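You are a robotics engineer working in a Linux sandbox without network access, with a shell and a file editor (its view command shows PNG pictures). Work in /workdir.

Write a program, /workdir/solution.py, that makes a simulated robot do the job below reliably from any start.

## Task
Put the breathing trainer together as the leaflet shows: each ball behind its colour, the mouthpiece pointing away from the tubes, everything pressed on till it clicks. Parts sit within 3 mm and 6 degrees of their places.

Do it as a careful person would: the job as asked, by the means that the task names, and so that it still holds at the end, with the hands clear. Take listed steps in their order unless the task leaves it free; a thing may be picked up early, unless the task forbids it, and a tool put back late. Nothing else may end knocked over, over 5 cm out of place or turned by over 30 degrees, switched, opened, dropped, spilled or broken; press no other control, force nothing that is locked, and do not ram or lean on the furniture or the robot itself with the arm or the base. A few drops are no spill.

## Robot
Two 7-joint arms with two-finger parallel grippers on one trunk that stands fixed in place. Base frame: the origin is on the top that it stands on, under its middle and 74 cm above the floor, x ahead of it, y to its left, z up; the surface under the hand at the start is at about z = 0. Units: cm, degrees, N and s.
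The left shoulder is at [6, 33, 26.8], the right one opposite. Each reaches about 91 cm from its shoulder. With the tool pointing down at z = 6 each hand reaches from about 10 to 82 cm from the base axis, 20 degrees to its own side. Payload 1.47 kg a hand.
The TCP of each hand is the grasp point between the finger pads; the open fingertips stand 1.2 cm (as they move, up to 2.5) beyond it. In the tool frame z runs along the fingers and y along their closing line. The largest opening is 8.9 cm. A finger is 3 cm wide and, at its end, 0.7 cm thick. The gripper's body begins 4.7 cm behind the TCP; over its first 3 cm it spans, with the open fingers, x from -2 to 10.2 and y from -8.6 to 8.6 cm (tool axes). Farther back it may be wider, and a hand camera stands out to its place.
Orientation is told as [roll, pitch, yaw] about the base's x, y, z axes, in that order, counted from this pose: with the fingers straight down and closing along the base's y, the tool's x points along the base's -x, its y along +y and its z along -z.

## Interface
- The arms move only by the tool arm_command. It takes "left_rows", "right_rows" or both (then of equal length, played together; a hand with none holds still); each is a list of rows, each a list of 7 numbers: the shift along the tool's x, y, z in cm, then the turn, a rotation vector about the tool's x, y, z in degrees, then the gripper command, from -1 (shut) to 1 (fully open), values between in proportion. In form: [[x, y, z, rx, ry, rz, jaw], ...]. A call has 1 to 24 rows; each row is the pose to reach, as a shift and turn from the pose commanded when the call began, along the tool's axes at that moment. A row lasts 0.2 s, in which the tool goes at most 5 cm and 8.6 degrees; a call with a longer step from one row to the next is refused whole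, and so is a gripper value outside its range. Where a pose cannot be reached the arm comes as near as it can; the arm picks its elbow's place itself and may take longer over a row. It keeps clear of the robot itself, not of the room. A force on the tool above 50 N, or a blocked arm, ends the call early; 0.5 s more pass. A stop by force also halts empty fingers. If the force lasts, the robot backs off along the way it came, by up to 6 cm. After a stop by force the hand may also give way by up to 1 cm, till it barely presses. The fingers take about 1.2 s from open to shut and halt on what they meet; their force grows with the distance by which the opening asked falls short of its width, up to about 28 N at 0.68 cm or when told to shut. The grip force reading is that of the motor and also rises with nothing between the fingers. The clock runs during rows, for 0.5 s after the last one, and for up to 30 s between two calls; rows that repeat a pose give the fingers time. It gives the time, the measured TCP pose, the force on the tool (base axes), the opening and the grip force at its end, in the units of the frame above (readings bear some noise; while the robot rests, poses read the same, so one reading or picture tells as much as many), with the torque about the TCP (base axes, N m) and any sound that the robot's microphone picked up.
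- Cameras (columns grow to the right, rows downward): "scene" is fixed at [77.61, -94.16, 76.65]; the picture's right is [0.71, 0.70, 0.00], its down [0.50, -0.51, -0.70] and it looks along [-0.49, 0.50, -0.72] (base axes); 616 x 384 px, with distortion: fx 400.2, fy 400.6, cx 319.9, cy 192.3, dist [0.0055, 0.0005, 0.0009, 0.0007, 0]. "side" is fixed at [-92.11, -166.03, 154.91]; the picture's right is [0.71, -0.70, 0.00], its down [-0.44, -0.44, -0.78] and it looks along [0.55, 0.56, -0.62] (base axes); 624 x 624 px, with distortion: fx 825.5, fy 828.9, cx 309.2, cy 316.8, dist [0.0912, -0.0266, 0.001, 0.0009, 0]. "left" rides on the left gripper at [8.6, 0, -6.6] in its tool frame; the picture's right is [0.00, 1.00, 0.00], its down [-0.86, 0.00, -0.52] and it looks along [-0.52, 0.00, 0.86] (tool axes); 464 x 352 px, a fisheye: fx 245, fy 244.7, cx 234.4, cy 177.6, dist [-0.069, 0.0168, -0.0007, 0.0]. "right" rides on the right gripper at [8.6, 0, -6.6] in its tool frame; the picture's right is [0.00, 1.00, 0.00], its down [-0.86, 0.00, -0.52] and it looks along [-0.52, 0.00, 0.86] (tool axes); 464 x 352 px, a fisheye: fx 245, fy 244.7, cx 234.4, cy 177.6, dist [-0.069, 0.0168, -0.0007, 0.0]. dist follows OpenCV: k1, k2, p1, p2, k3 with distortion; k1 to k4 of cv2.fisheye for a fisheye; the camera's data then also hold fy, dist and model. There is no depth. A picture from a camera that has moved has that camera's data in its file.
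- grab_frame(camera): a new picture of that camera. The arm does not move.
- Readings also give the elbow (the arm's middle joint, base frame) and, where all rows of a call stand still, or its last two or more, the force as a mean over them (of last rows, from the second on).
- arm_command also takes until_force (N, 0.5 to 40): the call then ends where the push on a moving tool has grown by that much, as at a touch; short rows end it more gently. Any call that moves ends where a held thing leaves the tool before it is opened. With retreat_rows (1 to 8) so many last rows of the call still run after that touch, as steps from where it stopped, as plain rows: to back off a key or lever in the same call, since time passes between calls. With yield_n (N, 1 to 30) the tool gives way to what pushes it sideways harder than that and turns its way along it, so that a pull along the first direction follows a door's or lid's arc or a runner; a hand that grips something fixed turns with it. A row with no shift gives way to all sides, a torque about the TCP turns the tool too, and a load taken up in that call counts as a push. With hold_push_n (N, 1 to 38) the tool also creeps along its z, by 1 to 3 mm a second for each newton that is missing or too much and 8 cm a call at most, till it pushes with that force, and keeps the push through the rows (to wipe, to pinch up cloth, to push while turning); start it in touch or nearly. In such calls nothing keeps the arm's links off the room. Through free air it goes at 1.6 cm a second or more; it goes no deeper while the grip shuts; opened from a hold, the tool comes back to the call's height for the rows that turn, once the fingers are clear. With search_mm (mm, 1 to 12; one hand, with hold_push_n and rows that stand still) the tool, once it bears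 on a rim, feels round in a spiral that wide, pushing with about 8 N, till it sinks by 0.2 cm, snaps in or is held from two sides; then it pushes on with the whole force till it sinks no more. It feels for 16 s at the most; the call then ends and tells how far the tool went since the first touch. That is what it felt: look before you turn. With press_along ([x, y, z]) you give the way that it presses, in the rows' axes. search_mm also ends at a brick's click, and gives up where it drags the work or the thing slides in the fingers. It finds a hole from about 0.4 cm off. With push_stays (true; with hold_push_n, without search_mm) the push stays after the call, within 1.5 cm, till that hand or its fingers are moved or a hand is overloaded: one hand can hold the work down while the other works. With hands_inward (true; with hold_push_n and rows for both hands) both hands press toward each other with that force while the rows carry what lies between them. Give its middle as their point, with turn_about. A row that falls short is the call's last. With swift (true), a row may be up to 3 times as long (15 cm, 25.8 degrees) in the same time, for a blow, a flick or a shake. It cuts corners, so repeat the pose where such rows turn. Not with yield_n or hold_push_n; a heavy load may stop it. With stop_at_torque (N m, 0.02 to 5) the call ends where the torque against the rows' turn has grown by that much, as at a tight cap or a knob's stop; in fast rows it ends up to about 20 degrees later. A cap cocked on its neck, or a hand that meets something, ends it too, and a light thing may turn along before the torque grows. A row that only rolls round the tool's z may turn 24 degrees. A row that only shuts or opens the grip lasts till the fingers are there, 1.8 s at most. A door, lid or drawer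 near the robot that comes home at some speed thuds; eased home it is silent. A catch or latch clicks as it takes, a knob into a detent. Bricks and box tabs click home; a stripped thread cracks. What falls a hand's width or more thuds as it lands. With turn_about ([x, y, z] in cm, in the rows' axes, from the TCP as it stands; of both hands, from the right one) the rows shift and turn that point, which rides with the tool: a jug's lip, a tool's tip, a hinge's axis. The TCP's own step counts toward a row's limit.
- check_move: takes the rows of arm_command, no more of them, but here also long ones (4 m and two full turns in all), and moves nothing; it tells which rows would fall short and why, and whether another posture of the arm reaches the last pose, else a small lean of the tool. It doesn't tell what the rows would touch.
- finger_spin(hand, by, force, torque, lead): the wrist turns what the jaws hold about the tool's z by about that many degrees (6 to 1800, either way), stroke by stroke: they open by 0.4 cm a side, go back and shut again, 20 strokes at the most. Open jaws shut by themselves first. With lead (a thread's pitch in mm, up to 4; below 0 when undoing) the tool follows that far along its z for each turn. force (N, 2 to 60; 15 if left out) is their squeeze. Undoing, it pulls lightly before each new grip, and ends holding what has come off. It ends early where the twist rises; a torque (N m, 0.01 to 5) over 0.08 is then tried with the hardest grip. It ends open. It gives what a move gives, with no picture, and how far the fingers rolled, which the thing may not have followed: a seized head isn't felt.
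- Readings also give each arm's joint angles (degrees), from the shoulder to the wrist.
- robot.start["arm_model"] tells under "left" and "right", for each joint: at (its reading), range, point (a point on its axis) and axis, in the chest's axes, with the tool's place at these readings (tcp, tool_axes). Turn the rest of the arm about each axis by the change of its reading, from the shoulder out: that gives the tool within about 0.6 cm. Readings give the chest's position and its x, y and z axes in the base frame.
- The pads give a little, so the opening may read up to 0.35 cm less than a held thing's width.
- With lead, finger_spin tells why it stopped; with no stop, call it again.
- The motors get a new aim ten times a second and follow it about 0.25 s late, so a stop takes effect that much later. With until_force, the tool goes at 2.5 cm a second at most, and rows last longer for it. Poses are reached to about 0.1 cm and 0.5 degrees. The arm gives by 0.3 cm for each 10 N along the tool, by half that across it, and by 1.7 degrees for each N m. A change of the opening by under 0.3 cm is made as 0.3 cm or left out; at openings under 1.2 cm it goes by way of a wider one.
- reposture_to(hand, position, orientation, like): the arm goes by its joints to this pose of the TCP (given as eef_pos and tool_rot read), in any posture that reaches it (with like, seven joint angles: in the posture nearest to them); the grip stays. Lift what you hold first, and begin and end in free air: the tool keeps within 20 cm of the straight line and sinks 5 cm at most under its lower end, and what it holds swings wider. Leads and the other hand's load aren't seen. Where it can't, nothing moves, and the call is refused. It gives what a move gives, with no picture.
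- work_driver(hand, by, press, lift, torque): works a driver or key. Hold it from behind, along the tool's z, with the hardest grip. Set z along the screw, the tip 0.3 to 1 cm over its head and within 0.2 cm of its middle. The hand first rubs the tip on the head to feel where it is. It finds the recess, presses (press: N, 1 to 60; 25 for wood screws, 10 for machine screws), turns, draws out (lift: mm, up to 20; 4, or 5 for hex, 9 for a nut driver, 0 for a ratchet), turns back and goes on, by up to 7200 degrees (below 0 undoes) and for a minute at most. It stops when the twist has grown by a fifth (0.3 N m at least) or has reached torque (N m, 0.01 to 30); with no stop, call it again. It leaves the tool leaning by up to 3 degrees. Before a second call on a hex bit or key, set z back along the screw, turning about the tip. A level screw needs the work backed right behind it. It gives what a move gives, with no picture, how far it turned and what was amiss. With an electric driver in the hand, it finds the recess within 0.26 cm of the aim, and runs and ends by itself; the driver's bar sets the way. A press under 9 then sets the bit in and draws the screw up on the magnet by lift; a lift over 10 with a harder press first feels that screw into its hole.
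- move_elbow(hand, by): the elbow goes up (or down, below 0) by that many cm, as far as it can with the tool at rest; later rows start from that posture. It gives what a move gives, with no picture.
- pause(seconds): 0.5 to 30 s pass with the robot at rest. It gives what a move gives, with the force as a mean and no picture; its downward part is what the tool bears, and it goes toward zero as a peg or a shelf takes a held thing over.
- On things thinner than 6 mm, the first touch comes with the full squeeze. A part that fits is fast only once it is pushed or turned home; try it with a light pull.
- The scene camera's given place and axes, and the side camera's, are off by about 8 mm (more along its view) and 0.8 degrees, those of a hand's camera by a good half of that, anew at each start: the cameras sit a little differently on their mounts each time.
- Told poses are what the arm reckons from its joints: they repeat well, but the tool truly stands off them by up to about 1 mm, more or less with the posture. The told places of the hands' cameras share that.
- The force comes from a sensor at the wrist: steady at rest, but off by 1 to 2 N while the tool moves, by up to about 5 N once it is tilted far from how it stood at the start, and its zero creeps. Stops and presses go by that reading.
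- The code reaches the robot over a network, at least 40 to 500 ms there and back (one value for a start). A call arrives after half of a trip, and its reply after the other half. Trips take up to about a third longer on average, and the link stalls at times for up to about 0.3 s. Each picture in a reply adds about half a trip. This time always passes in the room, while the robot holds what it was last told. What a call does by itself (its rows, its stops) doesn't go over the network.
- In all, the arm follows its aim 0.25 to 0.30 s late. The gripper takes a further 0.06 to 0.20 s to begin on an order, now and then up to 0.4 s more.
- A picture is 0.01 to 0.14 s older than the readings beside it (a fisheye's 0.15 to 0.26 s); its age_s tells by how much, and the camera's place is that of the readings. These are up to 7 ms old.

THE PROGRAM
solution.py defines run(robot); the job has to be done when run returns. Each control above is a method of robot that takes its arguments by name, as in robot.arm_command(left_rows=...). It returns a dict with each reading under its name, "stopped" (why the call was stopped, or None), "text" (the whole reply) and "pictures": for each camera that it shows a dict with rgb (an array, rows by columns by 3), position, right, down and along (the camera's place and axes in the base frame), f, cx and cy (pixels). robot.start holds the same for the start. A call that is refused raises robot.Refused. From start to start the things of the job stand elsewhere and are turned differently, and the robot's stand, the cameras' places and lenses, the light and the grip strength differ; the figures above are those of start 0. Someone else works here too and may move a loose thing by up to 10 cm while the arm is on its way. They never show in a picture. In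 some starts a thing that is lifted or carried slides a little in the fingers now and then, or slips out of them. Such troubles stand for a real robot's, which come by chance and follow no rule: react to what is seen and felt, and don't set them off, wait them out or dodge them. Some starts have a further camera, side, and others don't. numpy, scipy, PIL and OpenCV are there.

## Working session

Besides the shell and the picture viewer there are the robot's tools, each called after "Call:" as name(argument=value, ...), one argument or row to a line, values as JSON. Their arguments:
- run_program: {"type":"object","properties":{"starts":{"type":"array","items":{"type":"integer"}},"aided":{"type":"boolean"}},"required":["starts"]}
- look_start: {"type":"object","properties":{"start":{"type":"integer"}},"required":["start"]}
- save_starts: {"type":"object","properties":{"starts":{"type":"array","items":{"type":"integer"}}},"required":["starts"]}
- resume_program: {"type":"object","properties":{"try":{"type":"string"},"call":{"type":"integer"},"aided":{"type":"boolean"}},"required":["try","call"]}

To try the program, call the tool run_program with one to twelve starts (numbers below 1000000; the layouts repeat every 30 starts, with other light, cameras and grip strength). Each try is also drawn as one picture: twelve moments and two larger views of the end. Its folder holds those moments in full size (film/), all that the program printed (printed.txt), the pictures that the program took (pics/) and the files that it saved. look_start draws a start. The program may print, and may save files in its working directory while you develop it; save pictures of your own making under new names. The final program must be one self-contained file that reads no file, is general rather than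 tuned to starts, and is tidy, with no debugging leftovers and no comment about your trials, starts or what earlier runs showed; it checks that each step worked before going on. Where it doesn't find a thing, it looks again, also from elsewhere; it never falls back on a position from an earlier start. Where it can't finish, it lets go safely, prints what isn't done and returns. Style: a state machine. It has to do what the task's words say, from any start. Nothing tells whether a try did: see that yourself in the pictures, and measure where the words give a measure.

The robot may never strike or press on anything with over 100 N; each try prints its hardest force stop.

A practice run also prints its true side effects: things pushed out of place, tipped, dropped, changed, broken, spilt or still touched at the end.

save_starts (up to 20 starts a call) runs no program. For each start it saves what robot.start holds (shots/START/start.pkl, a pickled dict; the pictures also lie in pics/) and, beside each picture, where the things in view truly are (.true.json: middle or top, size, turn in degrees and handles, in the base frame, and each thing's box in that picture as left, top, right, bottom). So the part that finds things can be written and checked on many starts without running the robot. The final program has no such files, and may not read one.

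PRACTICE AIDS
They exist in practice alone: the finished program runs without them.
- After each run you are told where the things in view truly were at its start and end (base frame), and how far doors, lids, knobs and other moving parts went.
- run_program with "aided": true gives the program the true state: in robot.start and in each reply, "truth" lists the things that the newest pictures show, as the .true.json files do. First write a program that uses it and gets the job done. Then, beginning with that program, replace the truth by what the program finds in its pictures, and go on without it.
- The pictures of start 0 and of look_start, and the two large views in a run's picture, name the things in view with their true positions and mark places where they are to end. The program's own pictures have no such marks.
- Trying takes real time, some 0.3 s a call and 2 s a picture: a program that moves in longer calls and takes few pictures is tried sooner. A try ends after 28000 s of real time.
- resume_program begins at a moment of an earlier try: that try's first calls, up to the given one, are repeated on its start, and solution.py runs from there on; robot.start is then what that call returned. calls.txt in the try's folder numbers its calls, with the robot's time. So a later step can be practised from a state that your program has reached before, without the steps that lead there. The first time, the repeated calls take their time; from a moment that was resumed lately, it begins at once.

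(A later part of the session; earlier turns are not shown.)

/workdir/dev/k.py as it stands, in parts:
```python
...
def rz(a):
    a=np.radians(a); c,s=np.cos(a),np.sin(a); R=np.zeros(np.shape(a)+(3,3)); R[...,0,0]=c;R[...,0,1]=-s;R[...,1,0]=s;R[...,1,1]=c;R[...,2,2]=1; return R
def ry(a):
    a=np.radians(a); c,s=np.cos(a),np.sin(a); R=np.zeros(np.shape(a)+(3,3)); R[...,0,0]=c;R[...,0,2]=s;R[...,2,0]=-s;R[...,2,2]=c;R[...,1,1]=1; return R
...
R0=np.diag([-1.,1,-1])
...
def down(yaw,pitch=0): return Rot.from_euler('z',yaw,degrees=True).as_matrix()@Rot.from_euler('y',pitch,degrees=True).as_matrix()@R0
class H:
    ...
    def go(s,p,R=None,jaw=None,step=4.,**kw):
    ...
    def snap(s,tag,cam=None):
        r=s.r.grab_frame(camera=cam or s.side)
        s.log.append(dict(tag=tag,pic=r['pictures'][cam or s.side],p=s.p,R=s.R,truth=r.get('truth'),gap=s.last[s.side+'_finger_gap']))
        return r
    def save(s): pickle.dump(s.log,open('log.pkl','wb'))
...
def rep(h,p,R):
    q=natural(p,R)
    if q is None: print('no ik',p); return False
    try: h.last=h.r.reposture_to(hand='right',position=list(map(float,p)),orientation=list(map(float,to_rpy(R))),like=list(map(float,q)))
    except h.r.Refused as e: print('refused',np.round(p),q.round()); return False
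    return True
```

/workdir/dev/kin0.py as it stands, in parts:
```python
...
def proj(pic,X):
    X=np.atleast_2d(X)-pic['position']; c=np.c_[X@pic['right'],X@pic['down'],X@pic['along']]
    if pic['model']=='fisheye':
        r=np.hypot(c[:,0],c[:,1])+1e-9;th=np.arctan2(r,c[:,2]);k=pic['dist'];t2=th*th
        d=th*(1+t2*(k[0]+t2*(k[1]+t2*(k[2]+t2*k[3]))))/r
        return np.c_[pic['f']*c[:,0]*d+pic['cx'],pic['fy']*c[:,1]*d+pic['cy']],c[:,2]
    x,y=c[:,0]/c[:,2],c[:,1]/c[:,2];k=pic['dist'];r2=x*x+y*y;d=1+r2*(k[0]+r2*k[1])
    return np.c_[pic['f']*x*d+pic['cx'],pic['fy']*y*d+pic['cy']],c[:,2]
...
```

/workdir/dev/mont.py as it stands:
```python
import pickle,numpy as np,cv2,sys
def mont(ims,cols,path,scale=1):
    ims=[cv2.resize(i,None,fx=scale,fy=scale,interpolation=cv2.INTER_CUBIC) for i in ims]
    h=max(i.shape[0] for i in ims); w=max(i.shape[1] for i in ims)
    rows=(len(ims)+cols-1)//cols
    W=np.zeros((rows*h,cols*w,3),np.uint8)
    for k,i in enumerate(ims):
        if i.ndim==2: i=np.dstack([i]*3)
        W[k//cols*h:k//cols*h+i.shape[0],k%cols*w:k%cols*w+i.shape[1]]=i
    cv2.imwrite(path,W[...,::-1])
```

Call:
run_program(
  starts=[16],
  aided=true,
)

```text
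start 16: the program ran to its end; ended at 159 s after 112 calls; force stops 0; side effects: none; picture: runs/007_start16/film.png
truly, at the start (base frame, cm): trainer base middle [30.1, -48.5, 6.9], turned 8.0 degrees; red ball middle [19.4, -30.2, 1.7], turned 157.0 degrees; yellow ball middle [24.2, -19.2, 1.7], turned 157.0 degrees; green ball middle [20.5, -23.1, 1.7], turned -39.0 degrees; clear tube middle [31.5, -22.4, 6.4], turned 157.0 degrees; clear tube middle [29.1, -27.9, 6.4], turned 157.0 degrees; clear tube middle [26.8, -33.4, 6.4], turned 157.0 degrees; trainer cover middle [46.1, -69.0, 0.9], turned 172.0 degrees; air filter middle [12.1, -52.4, 1.9], turned -27.0 degrees; mouthpiece middle [20.2, -75.9, 1.6], turned -68.0 degrees; red lead middle [38.4, -1.3, 0.2]; blue lead middle [38.5, -10.3, 0.2]; red plug middle [23.7, -3.6, 0.6], turned -90.0 degrees; blue plug middle [23.7, -8.0, 0.6], turned -90.0 degrees; red plug middle [23.7, 1.0, 0.6], turned -90.0 degrees; blue plug middle [23.7, -12.6, 0.6], turned -90.0 degrees
truly, at the end (base frame, cm): trainer base middle [30.1, -48.5, 6.9], turned 8.0 degrees; red ball middle [19.4, -30.2, 1.7], turned 157.0 degrees; yellow ball middle [24.2, -19.2, 1.7], turned 157.0 degrees; green ball middle [20.5, -23.1, 1.7], turned -39.0 degrees; clear tube middle [31.5, -22.4, 6.4], turned 157.0 degrees; clear tube middle [29.1, -27.9, 6.4], turned 157.0 degrees; clear tube middle [26.8, -33.4, 6.4], turned 157.0 degrees; trainer cover middle [46.1, -69.0, 0.9], turned 172.0 degrees; air filter middle [12.1, -52.4, 1.9], turned -27.0 degrees; mouthpiece middle [20.2, -75.9, 1.6], turned -68.0 degrees; filter holder middle [27.0, -64.0, 0.5], turned -90.0 degrees; pad board middle [30.5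, 16.0, 1.4], turned -90.0 degrees; lead chart middle [59.1, 16.0, 8.9], turned -90.0 degrees; peg drainer middle [25.5, -26.3, 1.0], turned -113.0 degrees; red lead middle [38.4, -1.3, 0.2]; red plug middle [23.7, 1.0, 0.6], turned -90.0 degrees
```

```bash
cd /workdir; head -20 runs/007_start16/out.txt; cat runs/007_start16/printed.txt;  python3 - <<'E'
import sys; sys.path.insert(0,'dev')
from mont import *
from kin0 import proj
L=pickle.load(open('runs/007_start16/log.pkl','rb'))
print([e['tag'] for e in L])
ims=[]
for e in L:
    if e['tag']!='grip': continue
    s=2.2
    im=cv2.resize(e['pic']['rgb'],None,fx=s,fy=s,interpolation=cv2.INTER_CUBIC)
    ax=1 if abs(e['rR'][:,0]@e['pic']['along'])>.5 else 0
    for a in range(-10,13,2):
        for z in range(-26,5,2):
            X=np.zeros(3);X[ax]=a;X[2]=z
            u,_=proj(e['pic'],e['rp']+e['rR']@X); u=(u[0]+.5)*s-.5
            cv2.circle(im,tuple(u.round().astype(int)),2 if (a%10 or z%10) else 4,(255,0,0) if a and z else (0,200,0),-1)
    ims.append(im[::-1,::-1][:,230:800].copy())
mont(ims,3,'pics/m.png')
E
```

```text
[35.94972203 -1.26202051 28.55577933] [ 0.00318846 -0.9708526  -0.23970828]
1 8.89 0.0 10.4
1 8.89 0.0 17.9
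0 4.49 0.1 20.4
-0.5 2.16 0.0 22.6
-1 0.0 22.8 24.9
1 8.89 0.1 32.2
[0, 0, 8] [-0.02 -0.05  8.03] [-0.04 -0.05  8.02] [-0.2, -0.1, 120.1] [0.2, -0.1, 0.1]
[0, 0, -8] [-0.02 -0.01 -7.99] [ 0.03 -0.01 -8.  ] [-0.2, -0.1, 120.1] [0.2, -0.1, -0.1]
[0.3, 0, 0] [0.29 0.03 0.03] [0.27 0.03 0.03] [-0.2, -0.1, 120.1] [0.1, -0.3, -0.2]
[0.1, 0, 0] [ 0.1   0.   -0.01] [ 0.09  0.01 -0.  ] [-0.2, -0.1, 120.1] [0.1, -0.3, -0.1]
[0.05, 0, 0] [ 0.13  0.   -0.02] [ 0.11  0.01 -0.01] [-0.2, -0.1, 120.1] [0.1, -0.3, -0.2]
[-0.1, 0, 0] [-0.12 -0.06  0.02] [-0.11 -0.05  0.01] [-0.2, -0.1, 120.1] [0.2, 0.0, -0.1]
[0, 0.1, 0] [ 0.01  0.14 -0.09] [ 0.01  0.13 -0.08] [-0.2, -0.1, 120.1] [0.0, -0.1, -0.2]
[0, -0.2, 0] [ 0.01 -0.2   0.01] [ 0.01 -0.19  0.01] [-0.2, -0.1, 120.1] [0.2, 0.1, -0.2]
[0, 0, 0.1] [-0.03 -0.01  0.09] [-0.03 -0.01  0.08] [-0.2, -0.1, 120.1] [0.0, -0.1, 0.0]
[0, 0, -0.1] [ 0.02  0.03 -0.11] [ 0.01  0.04 -0.1 ] [-0.2, -0.1, 120.1] [0.2, -0.3, 0.0]
t: 91.9
left_eef_pos: [36.07, 14.97, 35.07]
left_tool_rot: [0.0, 0.2, -0.3]
['finger', 'finger', 'finger', 'finger', 'finger', 'finger', 'grip', 'grip', 'grip', 'grip', 'grip', 'grip', 'base', 'base', 'base', 'base', 'base', 'base', 'base', 'basetop', 'basetop', 'basetop', 'mouth', 'mouth', 'mouth', 'mouth', 'mouth', 'mouthlow', 'mouthlow', 'mouthlow', 'mouthlow', 'mouthlow', 'filter', 'filterlow']
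```

View /workdir/pics/m.png

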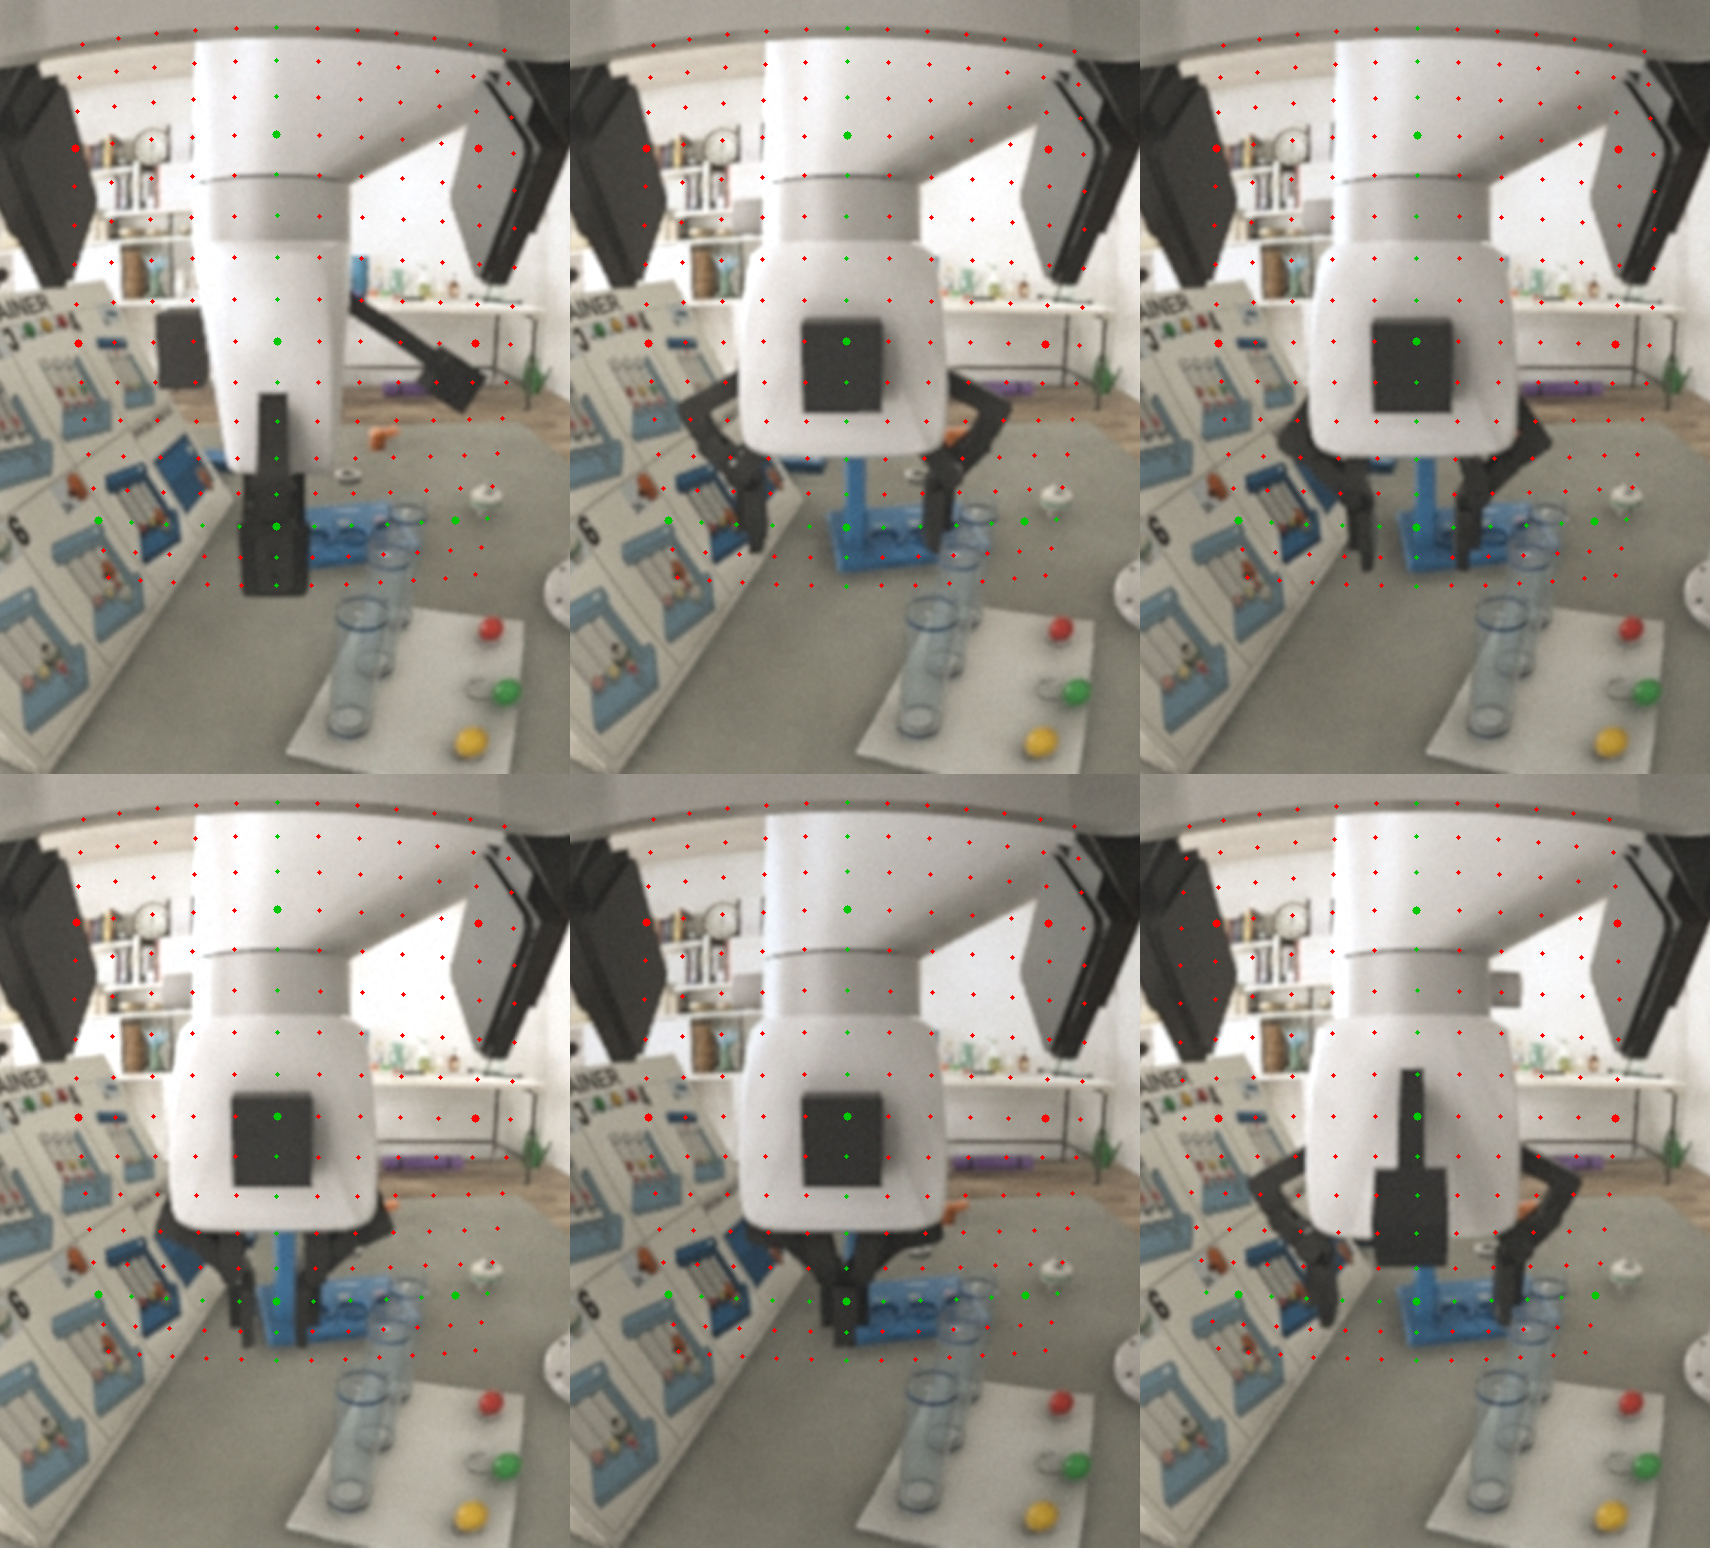

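```bash
cd /workdir; python3 - <<'E'
import sys; sys.path.insert(0,'dev')
from mont import *
L=pickle.load(open('runs/007_start16/log.pkl','rb'))
B=[e['pic']['rgb'][70:300,120:350] for e in L if e['tag'] in('base','basetop')]
mont([B[i] for i in (0,1,3,5,7,9)],3,'pics/m.png',2.8)
B=[e['pic']['rgb'][100:260,150:320][::-1,::-1] for e in L if e['tag'] in('mouthlow','filterlow')]
mont(B,3,'pics/m2.png',3)
E
```

```text
(no output)
```

View /workdir/pics/m.png

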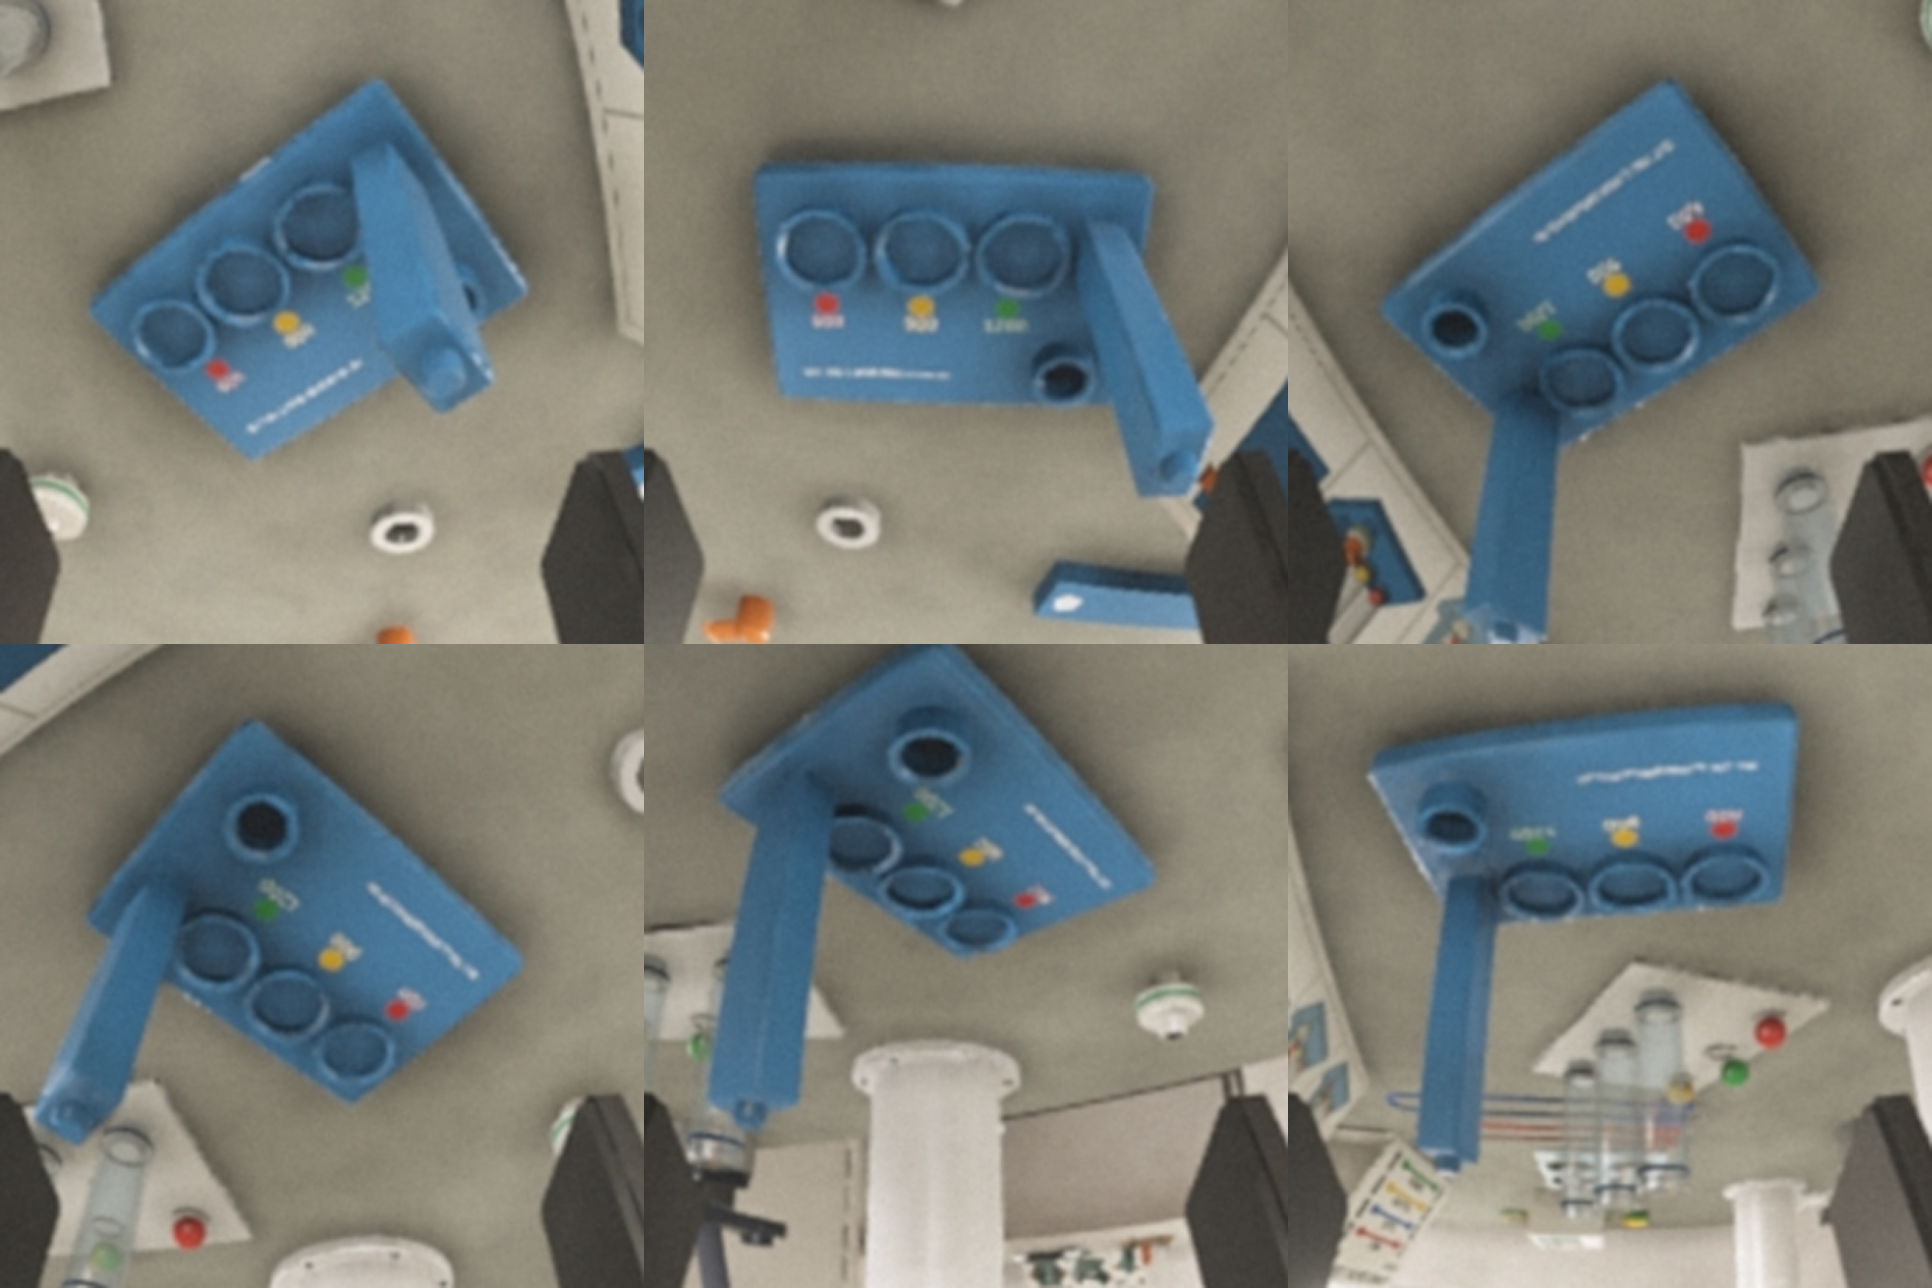

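View /workdir/pics/m2.png

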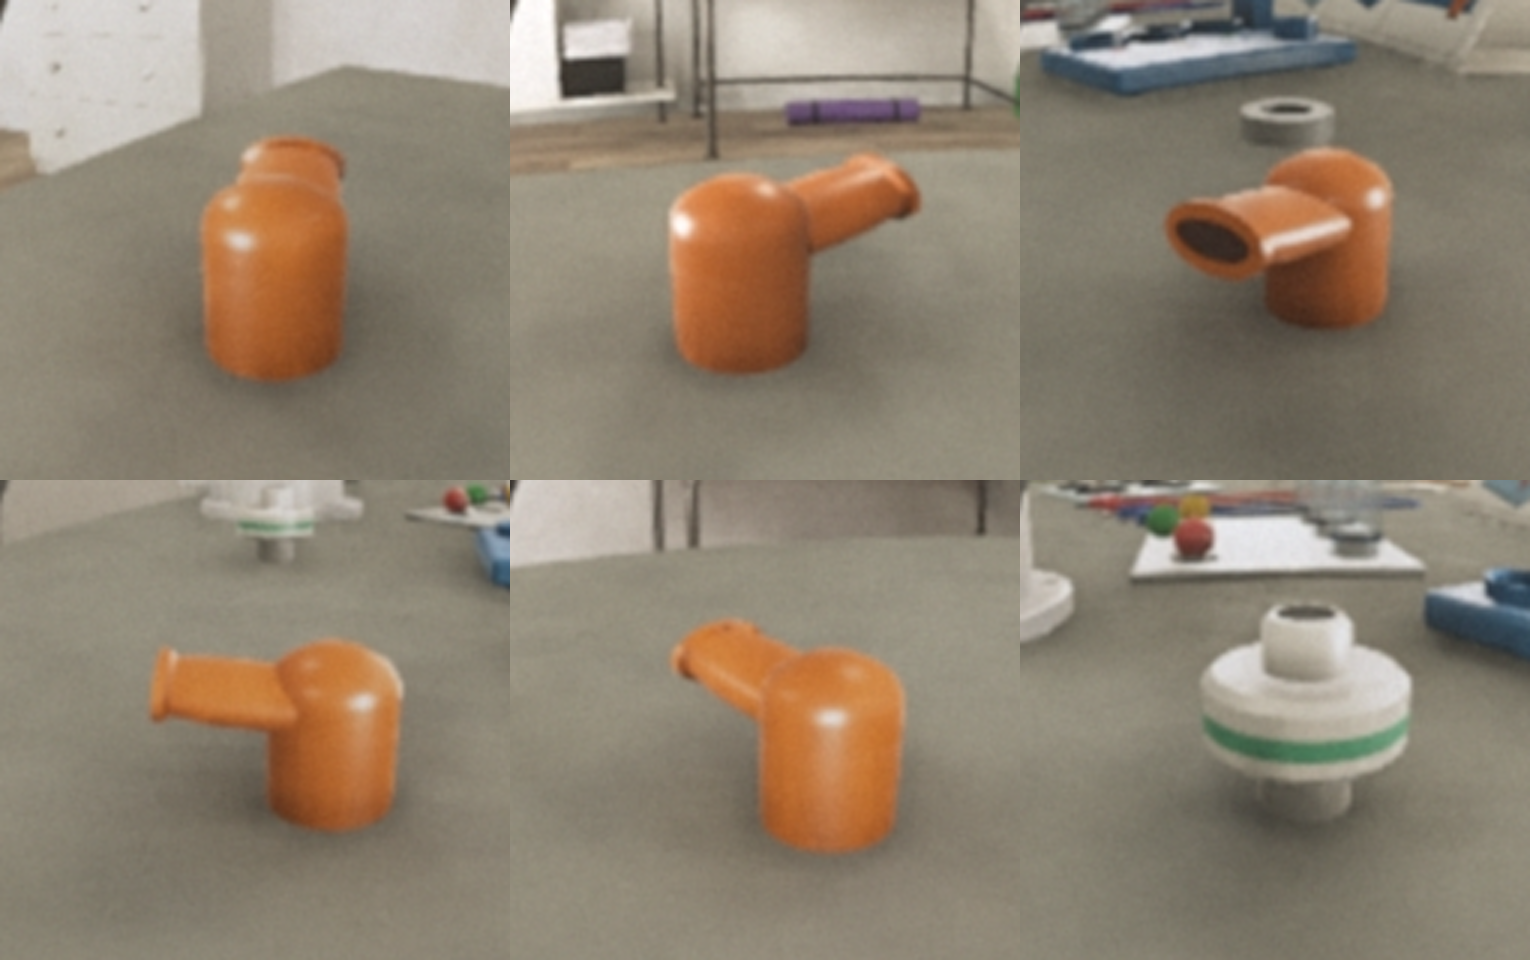

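```bash
cd /workdir
python3 - <<'E'
import pickle,numpy as np
np.set_printoptions(precision=3,suppress=True,linewidth=150)
for f in ('007_start16','005_start0','005_start3'):
    L=pickle.load(open(f'runs/{f}/log.pkl','rb'))
    A=np.array([np.r_[e['R'].T@(e['pic']['position']-e['p']),e['R'].T@e['pic']['along'],e['R'].T@e['pic']['right']] for e in L if e['tag']!='grip'])
    print(A.mean(0),'\n',A.std(0))
    print(A[6:12,:3].ravel())
E
```

```text
[ 8.645  0.022 -6.605 -0.517  0.     0.856  0.002  1.     0.001] 
 [0.044 0.049 0.04  0.001 0.001 0.001 0.001 0.    0.002]
[ 8.58  -0.031 -6.625  8.62  -0.054 -6.505  8.721 -0.02  -6.61   8.663  0.071 -6.63   8.649  0.072 -6.6    8.625  0.065 -6.6  ]
[ 8.613 -0.053 -6.61  -0.517 -0.     0.856  0.     1.     0.   ] 
 [0.067 0.045 0.025 0.001 0.001 0.001 0.001 0.    0.001]
[ 8.706 -0.049 -6.557  8.661 -0.12  -6.639  8.598 -0.111 -6.629  8.525 -0.032 -6.625  8.68  -0.074 -6.6    8.731  0.08  -6.605]
[ 8.592 -0.026 -6.61  -0.517 -0.002  0.856 -0.002  1.     0.001] 
 [0.048 0.047 0.025 0.002 0.001 0.001 0.001 0.    0.001]
[ 8.587 -0.004 -6.613  8.574 -0.006 -6.619  8.574 -0.006 -6.619  8.569  0.023 -6.625  8.607 -0.098 -6.61   8.73  -0.017 -6.61 ]
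```

```bash
cd /workdir; cat > dev/ba0.py <<'E'
import pickle,numpy as np,cv2,sys
from scipy.optimize import least_squares
from scipy.spatial.transform import Rotation as Rot
from kin0 import proj
from mont import mont
np.set_printoptions(precision=3,suppress=True,linewidth=150)
def camof(e,d,usetool=False):
    p=dict(e['pic']); C=np.c_[p['right'],p['down'],p['along']]; pos=p['position']
    if usetool:
        C=e['R']@np.array([[0,-.856,-.517],[1,0,0],[0,-.517,.856]]); pos=e['p']+e['R']@[8.6,0,-6.6]
    p['position']=pos+C@d[:3]; C=C@Rot.from_rotvec(d[3:6],degrees=True).as_matrix()
    p['right'],p['down'],p['along']=C.T
    if len(d)>6: p['cx']+=d[6];p['cy']+=d[7];p['f']*=1+d[8];p['fy']*=1+d[8]
    return p
def dots(e,X0):
    im=e['pic']['rgb'].astype(float);R,G,B=im.transpose(2,0,1)
    u,_=proj(e['pic'],X0); out=[]
    F=[(R-G-20).clip(0),(np.minimum(R,G)-B-25).clip(0),(G-np.maximum(R,B)-5).clip(0)]
    for k in range(3):
        c=u[k]; yy,xx=np.mgrid[:im.shape[0],:im.shape[1]]
        f=cv2.GaussianBlur(F[k],(0,0),2)*(np.hypot(xx-c[0],yy-c[1])<14)
        y,x=np.unravel_index(f.argmax(),f.shape)
        w=F[k]*(np.hypot(xx-x,yy-y)<6.5); w=(w-.3*w.max()).clip(0)
        out.append([(w*xx).sum()/w.sum(),(w*yy).sum()/w.sum()] if f.max()>8 else [np.nan]*2)
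    return np.array(out)
def calib(L,b,yaw,usetool=False):
    Rb=Rot.from_euler('z',yaw,degrees=True).as_matrix()
    X0=np.array([[-4.8,0,1.4],[-1.3,0,1.4],[2.2,0,1.4]])@Rb.T+[b[0],b[1],0]
    U=np.array([dots(e,X0) for e in L])
    def res(x):
        r=np.array([proj(camof(e,x[:6],usetool),x[6:].reshape(3,3))[0] for e in L])-U
        return np.r_[np.nan_to_num(r).ravel(),x[:3]/.4*.3,x[3:6]/.4*.3]
    s=least_squares(res,np.r_[np.zeros(6),X0.ravel()],loss='soft_l1',f_scale=.5)
    return s,(s.x[6:].reshape(3,3)-[b[0],b[1],0])@Rb
if __name__=='__main__':
  L=[e for e in pickle.load(open('runs/007_start16/log.pkl','rb')) if e['tag'] in('base','basetop')]
  for ut in (0,1):
    s,X=calib(L,[30.1,-48.5],8,ut)
    print(s.x[:6],np.sqrt((s.fun[:-6]**2).mean()));print(X); print(s.fun[:-6].reshape(-1,6).round(1))
E
python3 dev/ba0.py
```

```text
[ 0.396 -0.35   0.081  0.068  0.354  0.639] 0.22593233478445676
[[-5.122 -0.17   1.337]
 [-1.246 -0.203  1.323]
 [ 2.225 -0.236  1.309]]
[[-0.1 -0.3 -0.  -0.2  0.1 -0.2]
 [ 0.3  0.2  0.6  0.2  0.7  0.3]
 [-0.2 -0.1 -0.2 -0.1 -0.1 -0.2]
 [-0.3 -0.2 -0.3 -0.1 -0.1 -0.1]
 [ 0.3  0.1  0.4  0.1  0.6 -0. ]
 [-0.   0.3 -0.   0.3 -0.1  0.2]
 [-0.4 -0.  -0.4 -0.  -0.5 -0. ]
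 [-0.   0.   0.1  0.1  0.1  0.1]
 [ 0.   0.   0.   0.   0.   0. ]
 [ 0.1 -0.   0.  -0.1 -0.  -0.1]]
[ 0.384 -0.235  0.064  0.179  0.364  0.111] 0.14447654852889144
[[-5.015 -0.219  1.489]
 [-1.162 -0.227  1.491]
 [ 2.289 -0.237  1.491]]
[[-0.  -0.1 -0.  -0.   0.   0. ]
 [ 0.   0.1  0.1  0.1  0.1  0.2]
 [-0.4 -0.1 -0.2 -0.1 -0.2 -0.1]
 [ 0.1  0.1  0.1  0.2  0.2  0.2]
 [ 0.2  0.1  0.4  0.1  0.5  0.1]
 [ 0.  -0.  -0.  -0.1 -0.  -0.1]
 [-0.2 -0.2 -0.2 -0.2 -0.2 -0.2]
 [ 0.   0.1  0.   0.2  0.   0.1]
 [ 0.   0.   0.   0.   0.   0. ]
 [-0.  -0.1 -0.  -0.2 -0.  -0.1]]
```

```bash
cd /workdir; cat > dev/rect0.py <<'E'
from ba0 import *
L=[e for e in pickle.load(open('runs/007_start16/log.pkl','rb')) if e['tag'] in('base','basetop')]
s,X=calib(L,[30.1,-48.5],8,1)
Rb=Rot.from_euler('z',8,degrees=True).as_matrix()
def rect(z,x0=-8.5,x1=8.5,y0=-6,y1=6,k=50,idx=None):
    xx,yy=np.meshgrid(np.arange(x0,x1,1/k),np.arange(y1,y0,-1/k))
    P=np.c_[xx.ravel(),yy.ravel(),np.full(xx.size,z)]@Rb.T+[30.1,-48.5,0]
    A=[]
    for i,e in enumerate(L):
        if idx and i not in idx: continue
        u,_=proj(camof(e,s.x[:6],1),P); u=u.astype(np.float32).reshape(*xx.shape,2)
        A.append(cv2.remap(e['pic']['rgb'],u[...,0],u[...,1],cv2.INTER_CUBIC))
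    im=np.median(A,0); im=((im-20)*1.5).clip(0,255).astype(np.uint8)
    for x in range(int(np.ceil(x0)),int(x1)+1):
        for y in range(int(np.ceil(y0)),int(y1)+1):
            cv2.circle(im,(int((x-x0)*k),int((y1-y)*k)),3 if x%5==0 and y%5==0 else 1,(255,0,0),-1)
    cv2.putText(im,str(z),(5,20),0,.7,(255,255,255),2)
    return im
if __name__=='__main__':
    mont([rect(z) for z in (1.45,2.0,2.5)]+[np.hstack([np.vstack([rect(z+dz,3.5,8.5,-.5,5.5) for z in (12.6,13.3)]) for dz in (0,.2,.4)])],2,'pics/m.png')
E
python3 dev/rect0.py
```

```text
(no output)
```

View /workdir/pics/m.png

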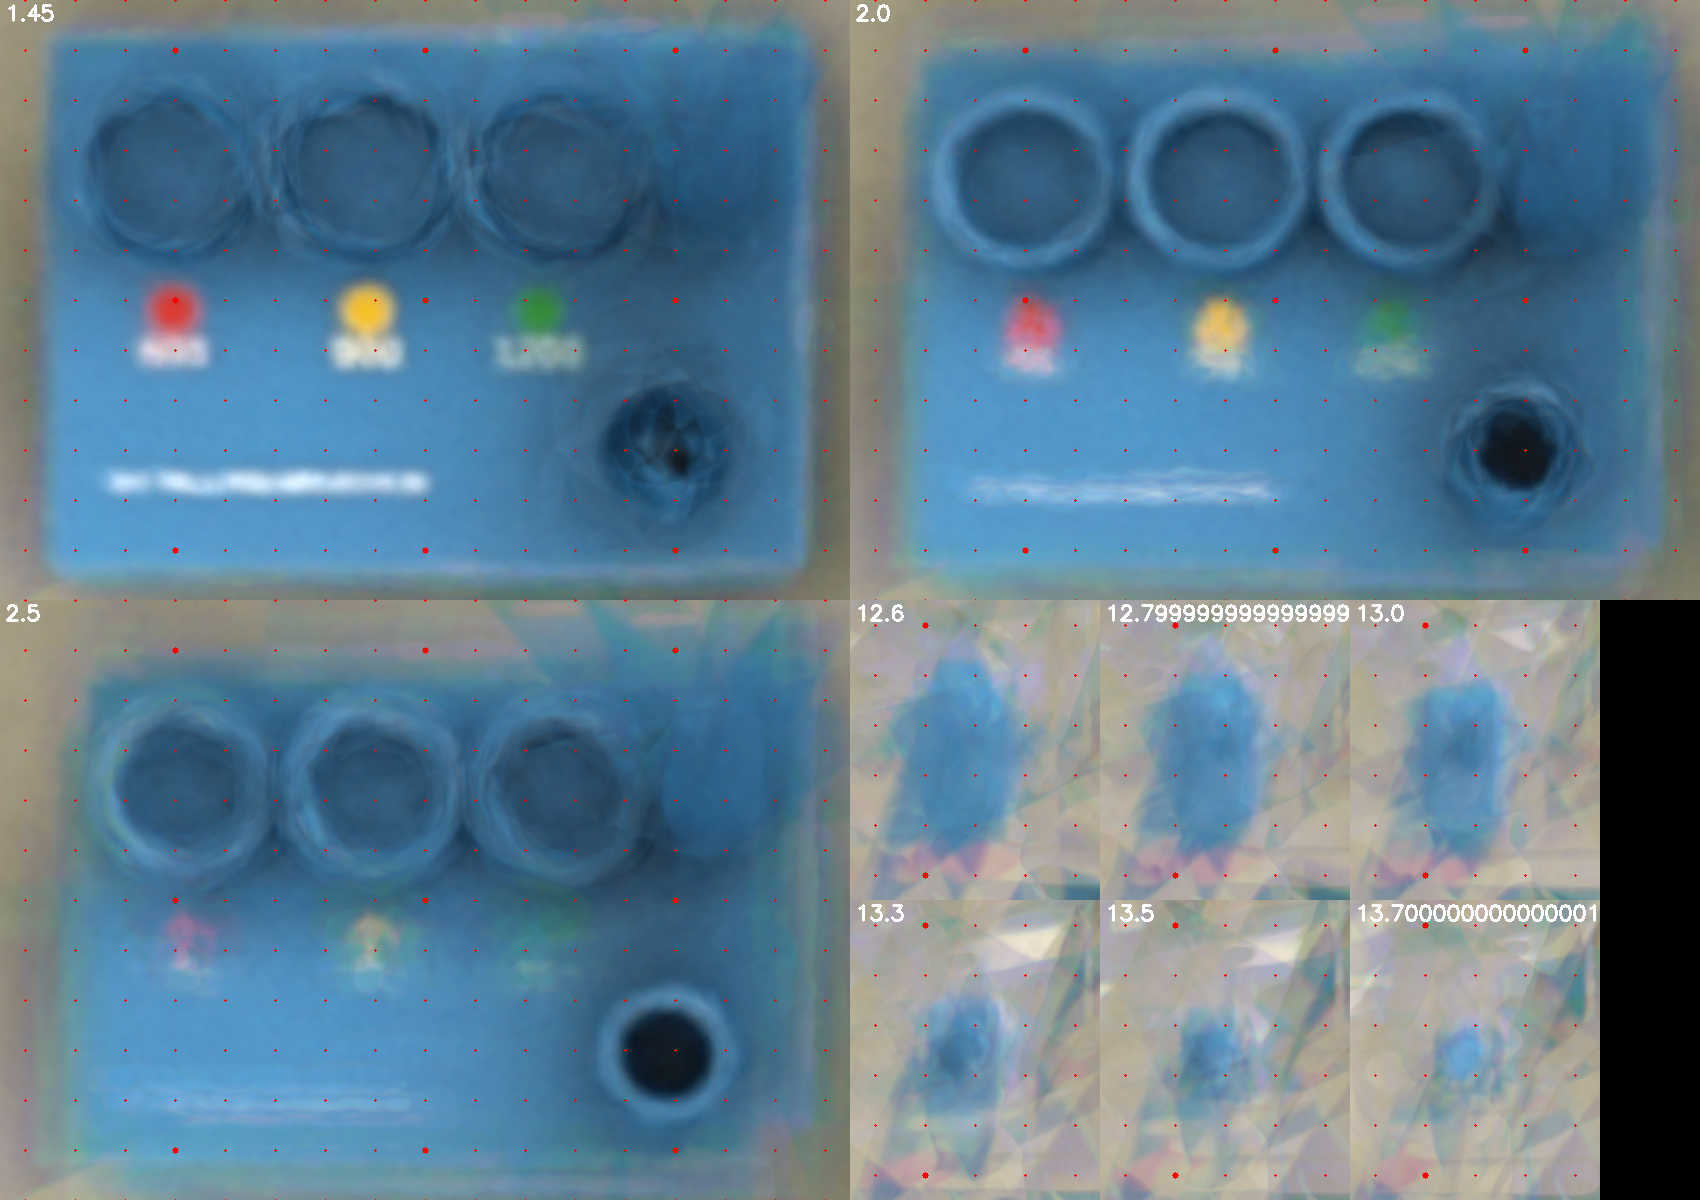

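```bash
cd /workdir; cat dev/k.py > solution.py; cat >> solution.py <<'E'
def run(robot):
    h=H(robot); f=open('out.txt','w')
    def P(*a): print(*a,file=f); f.flush()
    T={}
    for t in robot.start['truth']: T.setdefault(t['name'],[]).append(t)
    L=H(robot,'left'); L.go([36,15,35],down(0))
    b=T['trainer base'][0]; yb=b['yaw']-.1; B=lambda x,y,z:np.array([*b['centre'][:2],0])+rz(yb)@[x,y,z]
    def head(): return h.last['text'].split('t: ')[0].strip()+' | '+' '.join(l for l in h.last['text'].split('\n') if 'sound' in l or 'heard' in l)
    def truth(n):
        r=h.snap(n); P('   truth',[(t['name'],(rz(-yb)@(np.array(t['centre'])-B(0,0,0))).round(2).tolist(),t['yaw'],t['tilt']) for t in r['truth'] if t['name'] in (n,'trainer base')])
    def jaw(g):
        h.jaw=g/4.45-1; h.last=robot.arm_command(right_rows=[[0,0,0,0,0,0,h.jaw]]*2); P('jaw',g,h.last['right_finger_gap'],h.last['right_finger_force'],h.last['right_ft_force'],head())
    def pick(p,R,g,zt=27):
        rep(h,[p[0],p[1],zt],R); jaw(g); h.go(p,R); h.go(p,R); jaw(0); h.go([p[0],p[1],zt],R); P('lifted',h.last['right_finger_gap'],h.last['right_ft_force'])
    def press(fmax=32,step=.1,n=25):
        d=h.R.T@[0,0,-1.]
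        for i in range(n):
            h.last=robot.arm_command(right_rows=[[*(d*step),0,0,0,h.jaw]]*3)
            F=h.last['right_ft_force']; P('  ',h.p[2],F,h.last['right_torque'],h.last['right_finger_gap'],head())
            if F[2]>fmax: break
    def place(p,R,g,name,zt=27,**kw):
        rep(h,[p[0],p[1],zt],R); h.go(p,R); h.go(p,R); truth(name)
        if kw is not None and name[-4:]!='ball': press(**kw)
        jaw(g); h.go(h.p+[0,0,4]); truth(name); h.go([p[0],p[1],zt],R)
    tubes=sorted(T['clear tube'],key=lambda t:t['centre'][1])
    SX=[-5.03,-1.13,2.75]
    for k,(t,off) in enumerate(zip(tubes,(0,.1,.2))):
        P('== tube',k,off)
        pick([*t['centre'][:2],11.3],down(157),5.5)
        place(B(SX[k]+off,2.42,12.95),down(yb+180),4.5,'clear tube',n=22)
    for k,c in enumerate(('red','yellow','green')):
        t=T[c+' ball'][0]; P('==',c)
        p=np.array([*t['centre'][:2],3.75])
        R=rz(np.degrees(np.arctan2(p[1]+33,p[0]-6)))@ry(20)@rz(180)@R0
        p=np.array(t['centre'])-2.0*R[:,2]+[0,0,.15]
        pick(p,R,4)
        R=down(yb+180)
        place(B(SX[k],2.42,15.8),R,3.2,c+' ball')
    t=T['trainer cover'][0]; P('== cover')
    pick([*t['centre'][:2],2.7],down(t['yaw']),6)
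    place(B(0,2.42,16.2),down(yb),6,'trainer cover',n=30)
    t=T['air filter'][0]; P('== filter')
    R=down(120,-0)@ry(0); R=rz(-72)@ry(20)@rz(180)@R0
    p=np.array([*t['centre'][:2],1.9])-1.5*R[:,2]
    pick(p,R,6)
    R=rz(yb-90)@ry(20)@rz(180)@R0
    place(B(4.82,-3.08,1.9+2.8)-1.5*R[:,2],R,5.5,'air filter',n=28)
    t=T['mouthpiece'][0]; P('== mouthpiece')
    R1=rz(t['yaw']-90)@ry(20)@rz(180)@R0
    c=np.array([*t['centre'][:2],1.5])+rz(t['yaw'])@[0,1.05,0]
    pick(c-1.5*R1[:,2],R1,5)
    place(B(4.82,-3.08,1.5+5.6)-1.5*R[:,2],R,4.5,'mouthpiece',n=28)
    h.save(); f.close()
E
```

```text
(no output)
```

Call:
run_program(
  starts=[16],
  aided=true,
)

```text
start 16: the program ran to its end; ended at 360 s after 268 calls; force stops 0; side effects: none; picture: runs/008_start16/film.png
truly, at the start (base frame, cm): trainer base middle [30.1, -48.5, 6.9], turned 8.0 degrees; red ball middle [19.4, -30.2, 1.7], turned 157.0 degrees; yellow ball middle [24.2, -19.2, 1.7], turned 157.0 degrees; green ball middle [20.5, -23.1, 1.7], turned -39.0 degrees; clear tube middle [31.5, -22.4, 6.4], turned 157.0 degrees; clear tube middle [29.1, -27.9, 6.4], turned 157.0 degrees; clear tube middle [26.8, -33.4, 6.4], turned 157.0 degrees; trainer cover middle [46.1, -69.0, 0.9], turned 172.0 degrees; air filter middle [12.1, -52.4, 1.9], turned -27.0 degrees; mouthpiece middle [20.2, -75.9, 1.6], turned -68.0 degrees; red lead middle [38.4, -1.3, 0.2]; blue lead middle [38.5, -10.3, 0.2]; red plug middle [23.7, -3.6, 0.6], turned -90.0 degrees; blue plug middle [23.7, -8.0, 0.6], turned -90.0 degrees; red plug middle [23.7, 1.0, 0.6], turned -90.0 degrees; blue plug middle [23.7, -12.6, 0.6], turned -90.0 degrees
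truly, at the end (base frame, cm): trainer base middle [30.2, -48.6, 6.9], turned 7.0 degrees; red ball middle [25.1, -46.8, 2.7], turned 117.0 degrees; yellow ball middle [28.8, -46.3, 2.7], turned 81.0 degrees; green ball middle [32.6, -45.8, 2.7], turned -114.0 degrees; clear tube middle [32.6, -45.9, 7.4], turned -174.0 degrees; clear tube middle [28.8, -46.4, 7.4], turned -174.0 degrees; clear tube middle [25.1, -46.8, 7.4], turned -173.0 degrees; trainer cover middle [29.9, -46.2, 13.4], turned 8.0 degrees; air filter middle [35.3, -51.0, 3.5], turned -38.0 degrees; mouthpiece middle [35.5, -52.1, 6.0], turned 8.0 degrees; leaflet middle [55.1, -39.0, 13.3], turned -102.0 degrees; filter holder middle [27.0, -64.0, 0.5], turned -90.0 degrees; pad board middle [30.5, 16.0, 1.4], turned -90.0 degrees; lead chart middle [59.1, 16.0, 8.9], turned -90.0 degrees; peg drainer middle [25.4, -26.4, 1.0], turned -113.0 degrees; red lead middle [38.4, -1.3, 0.2]
```

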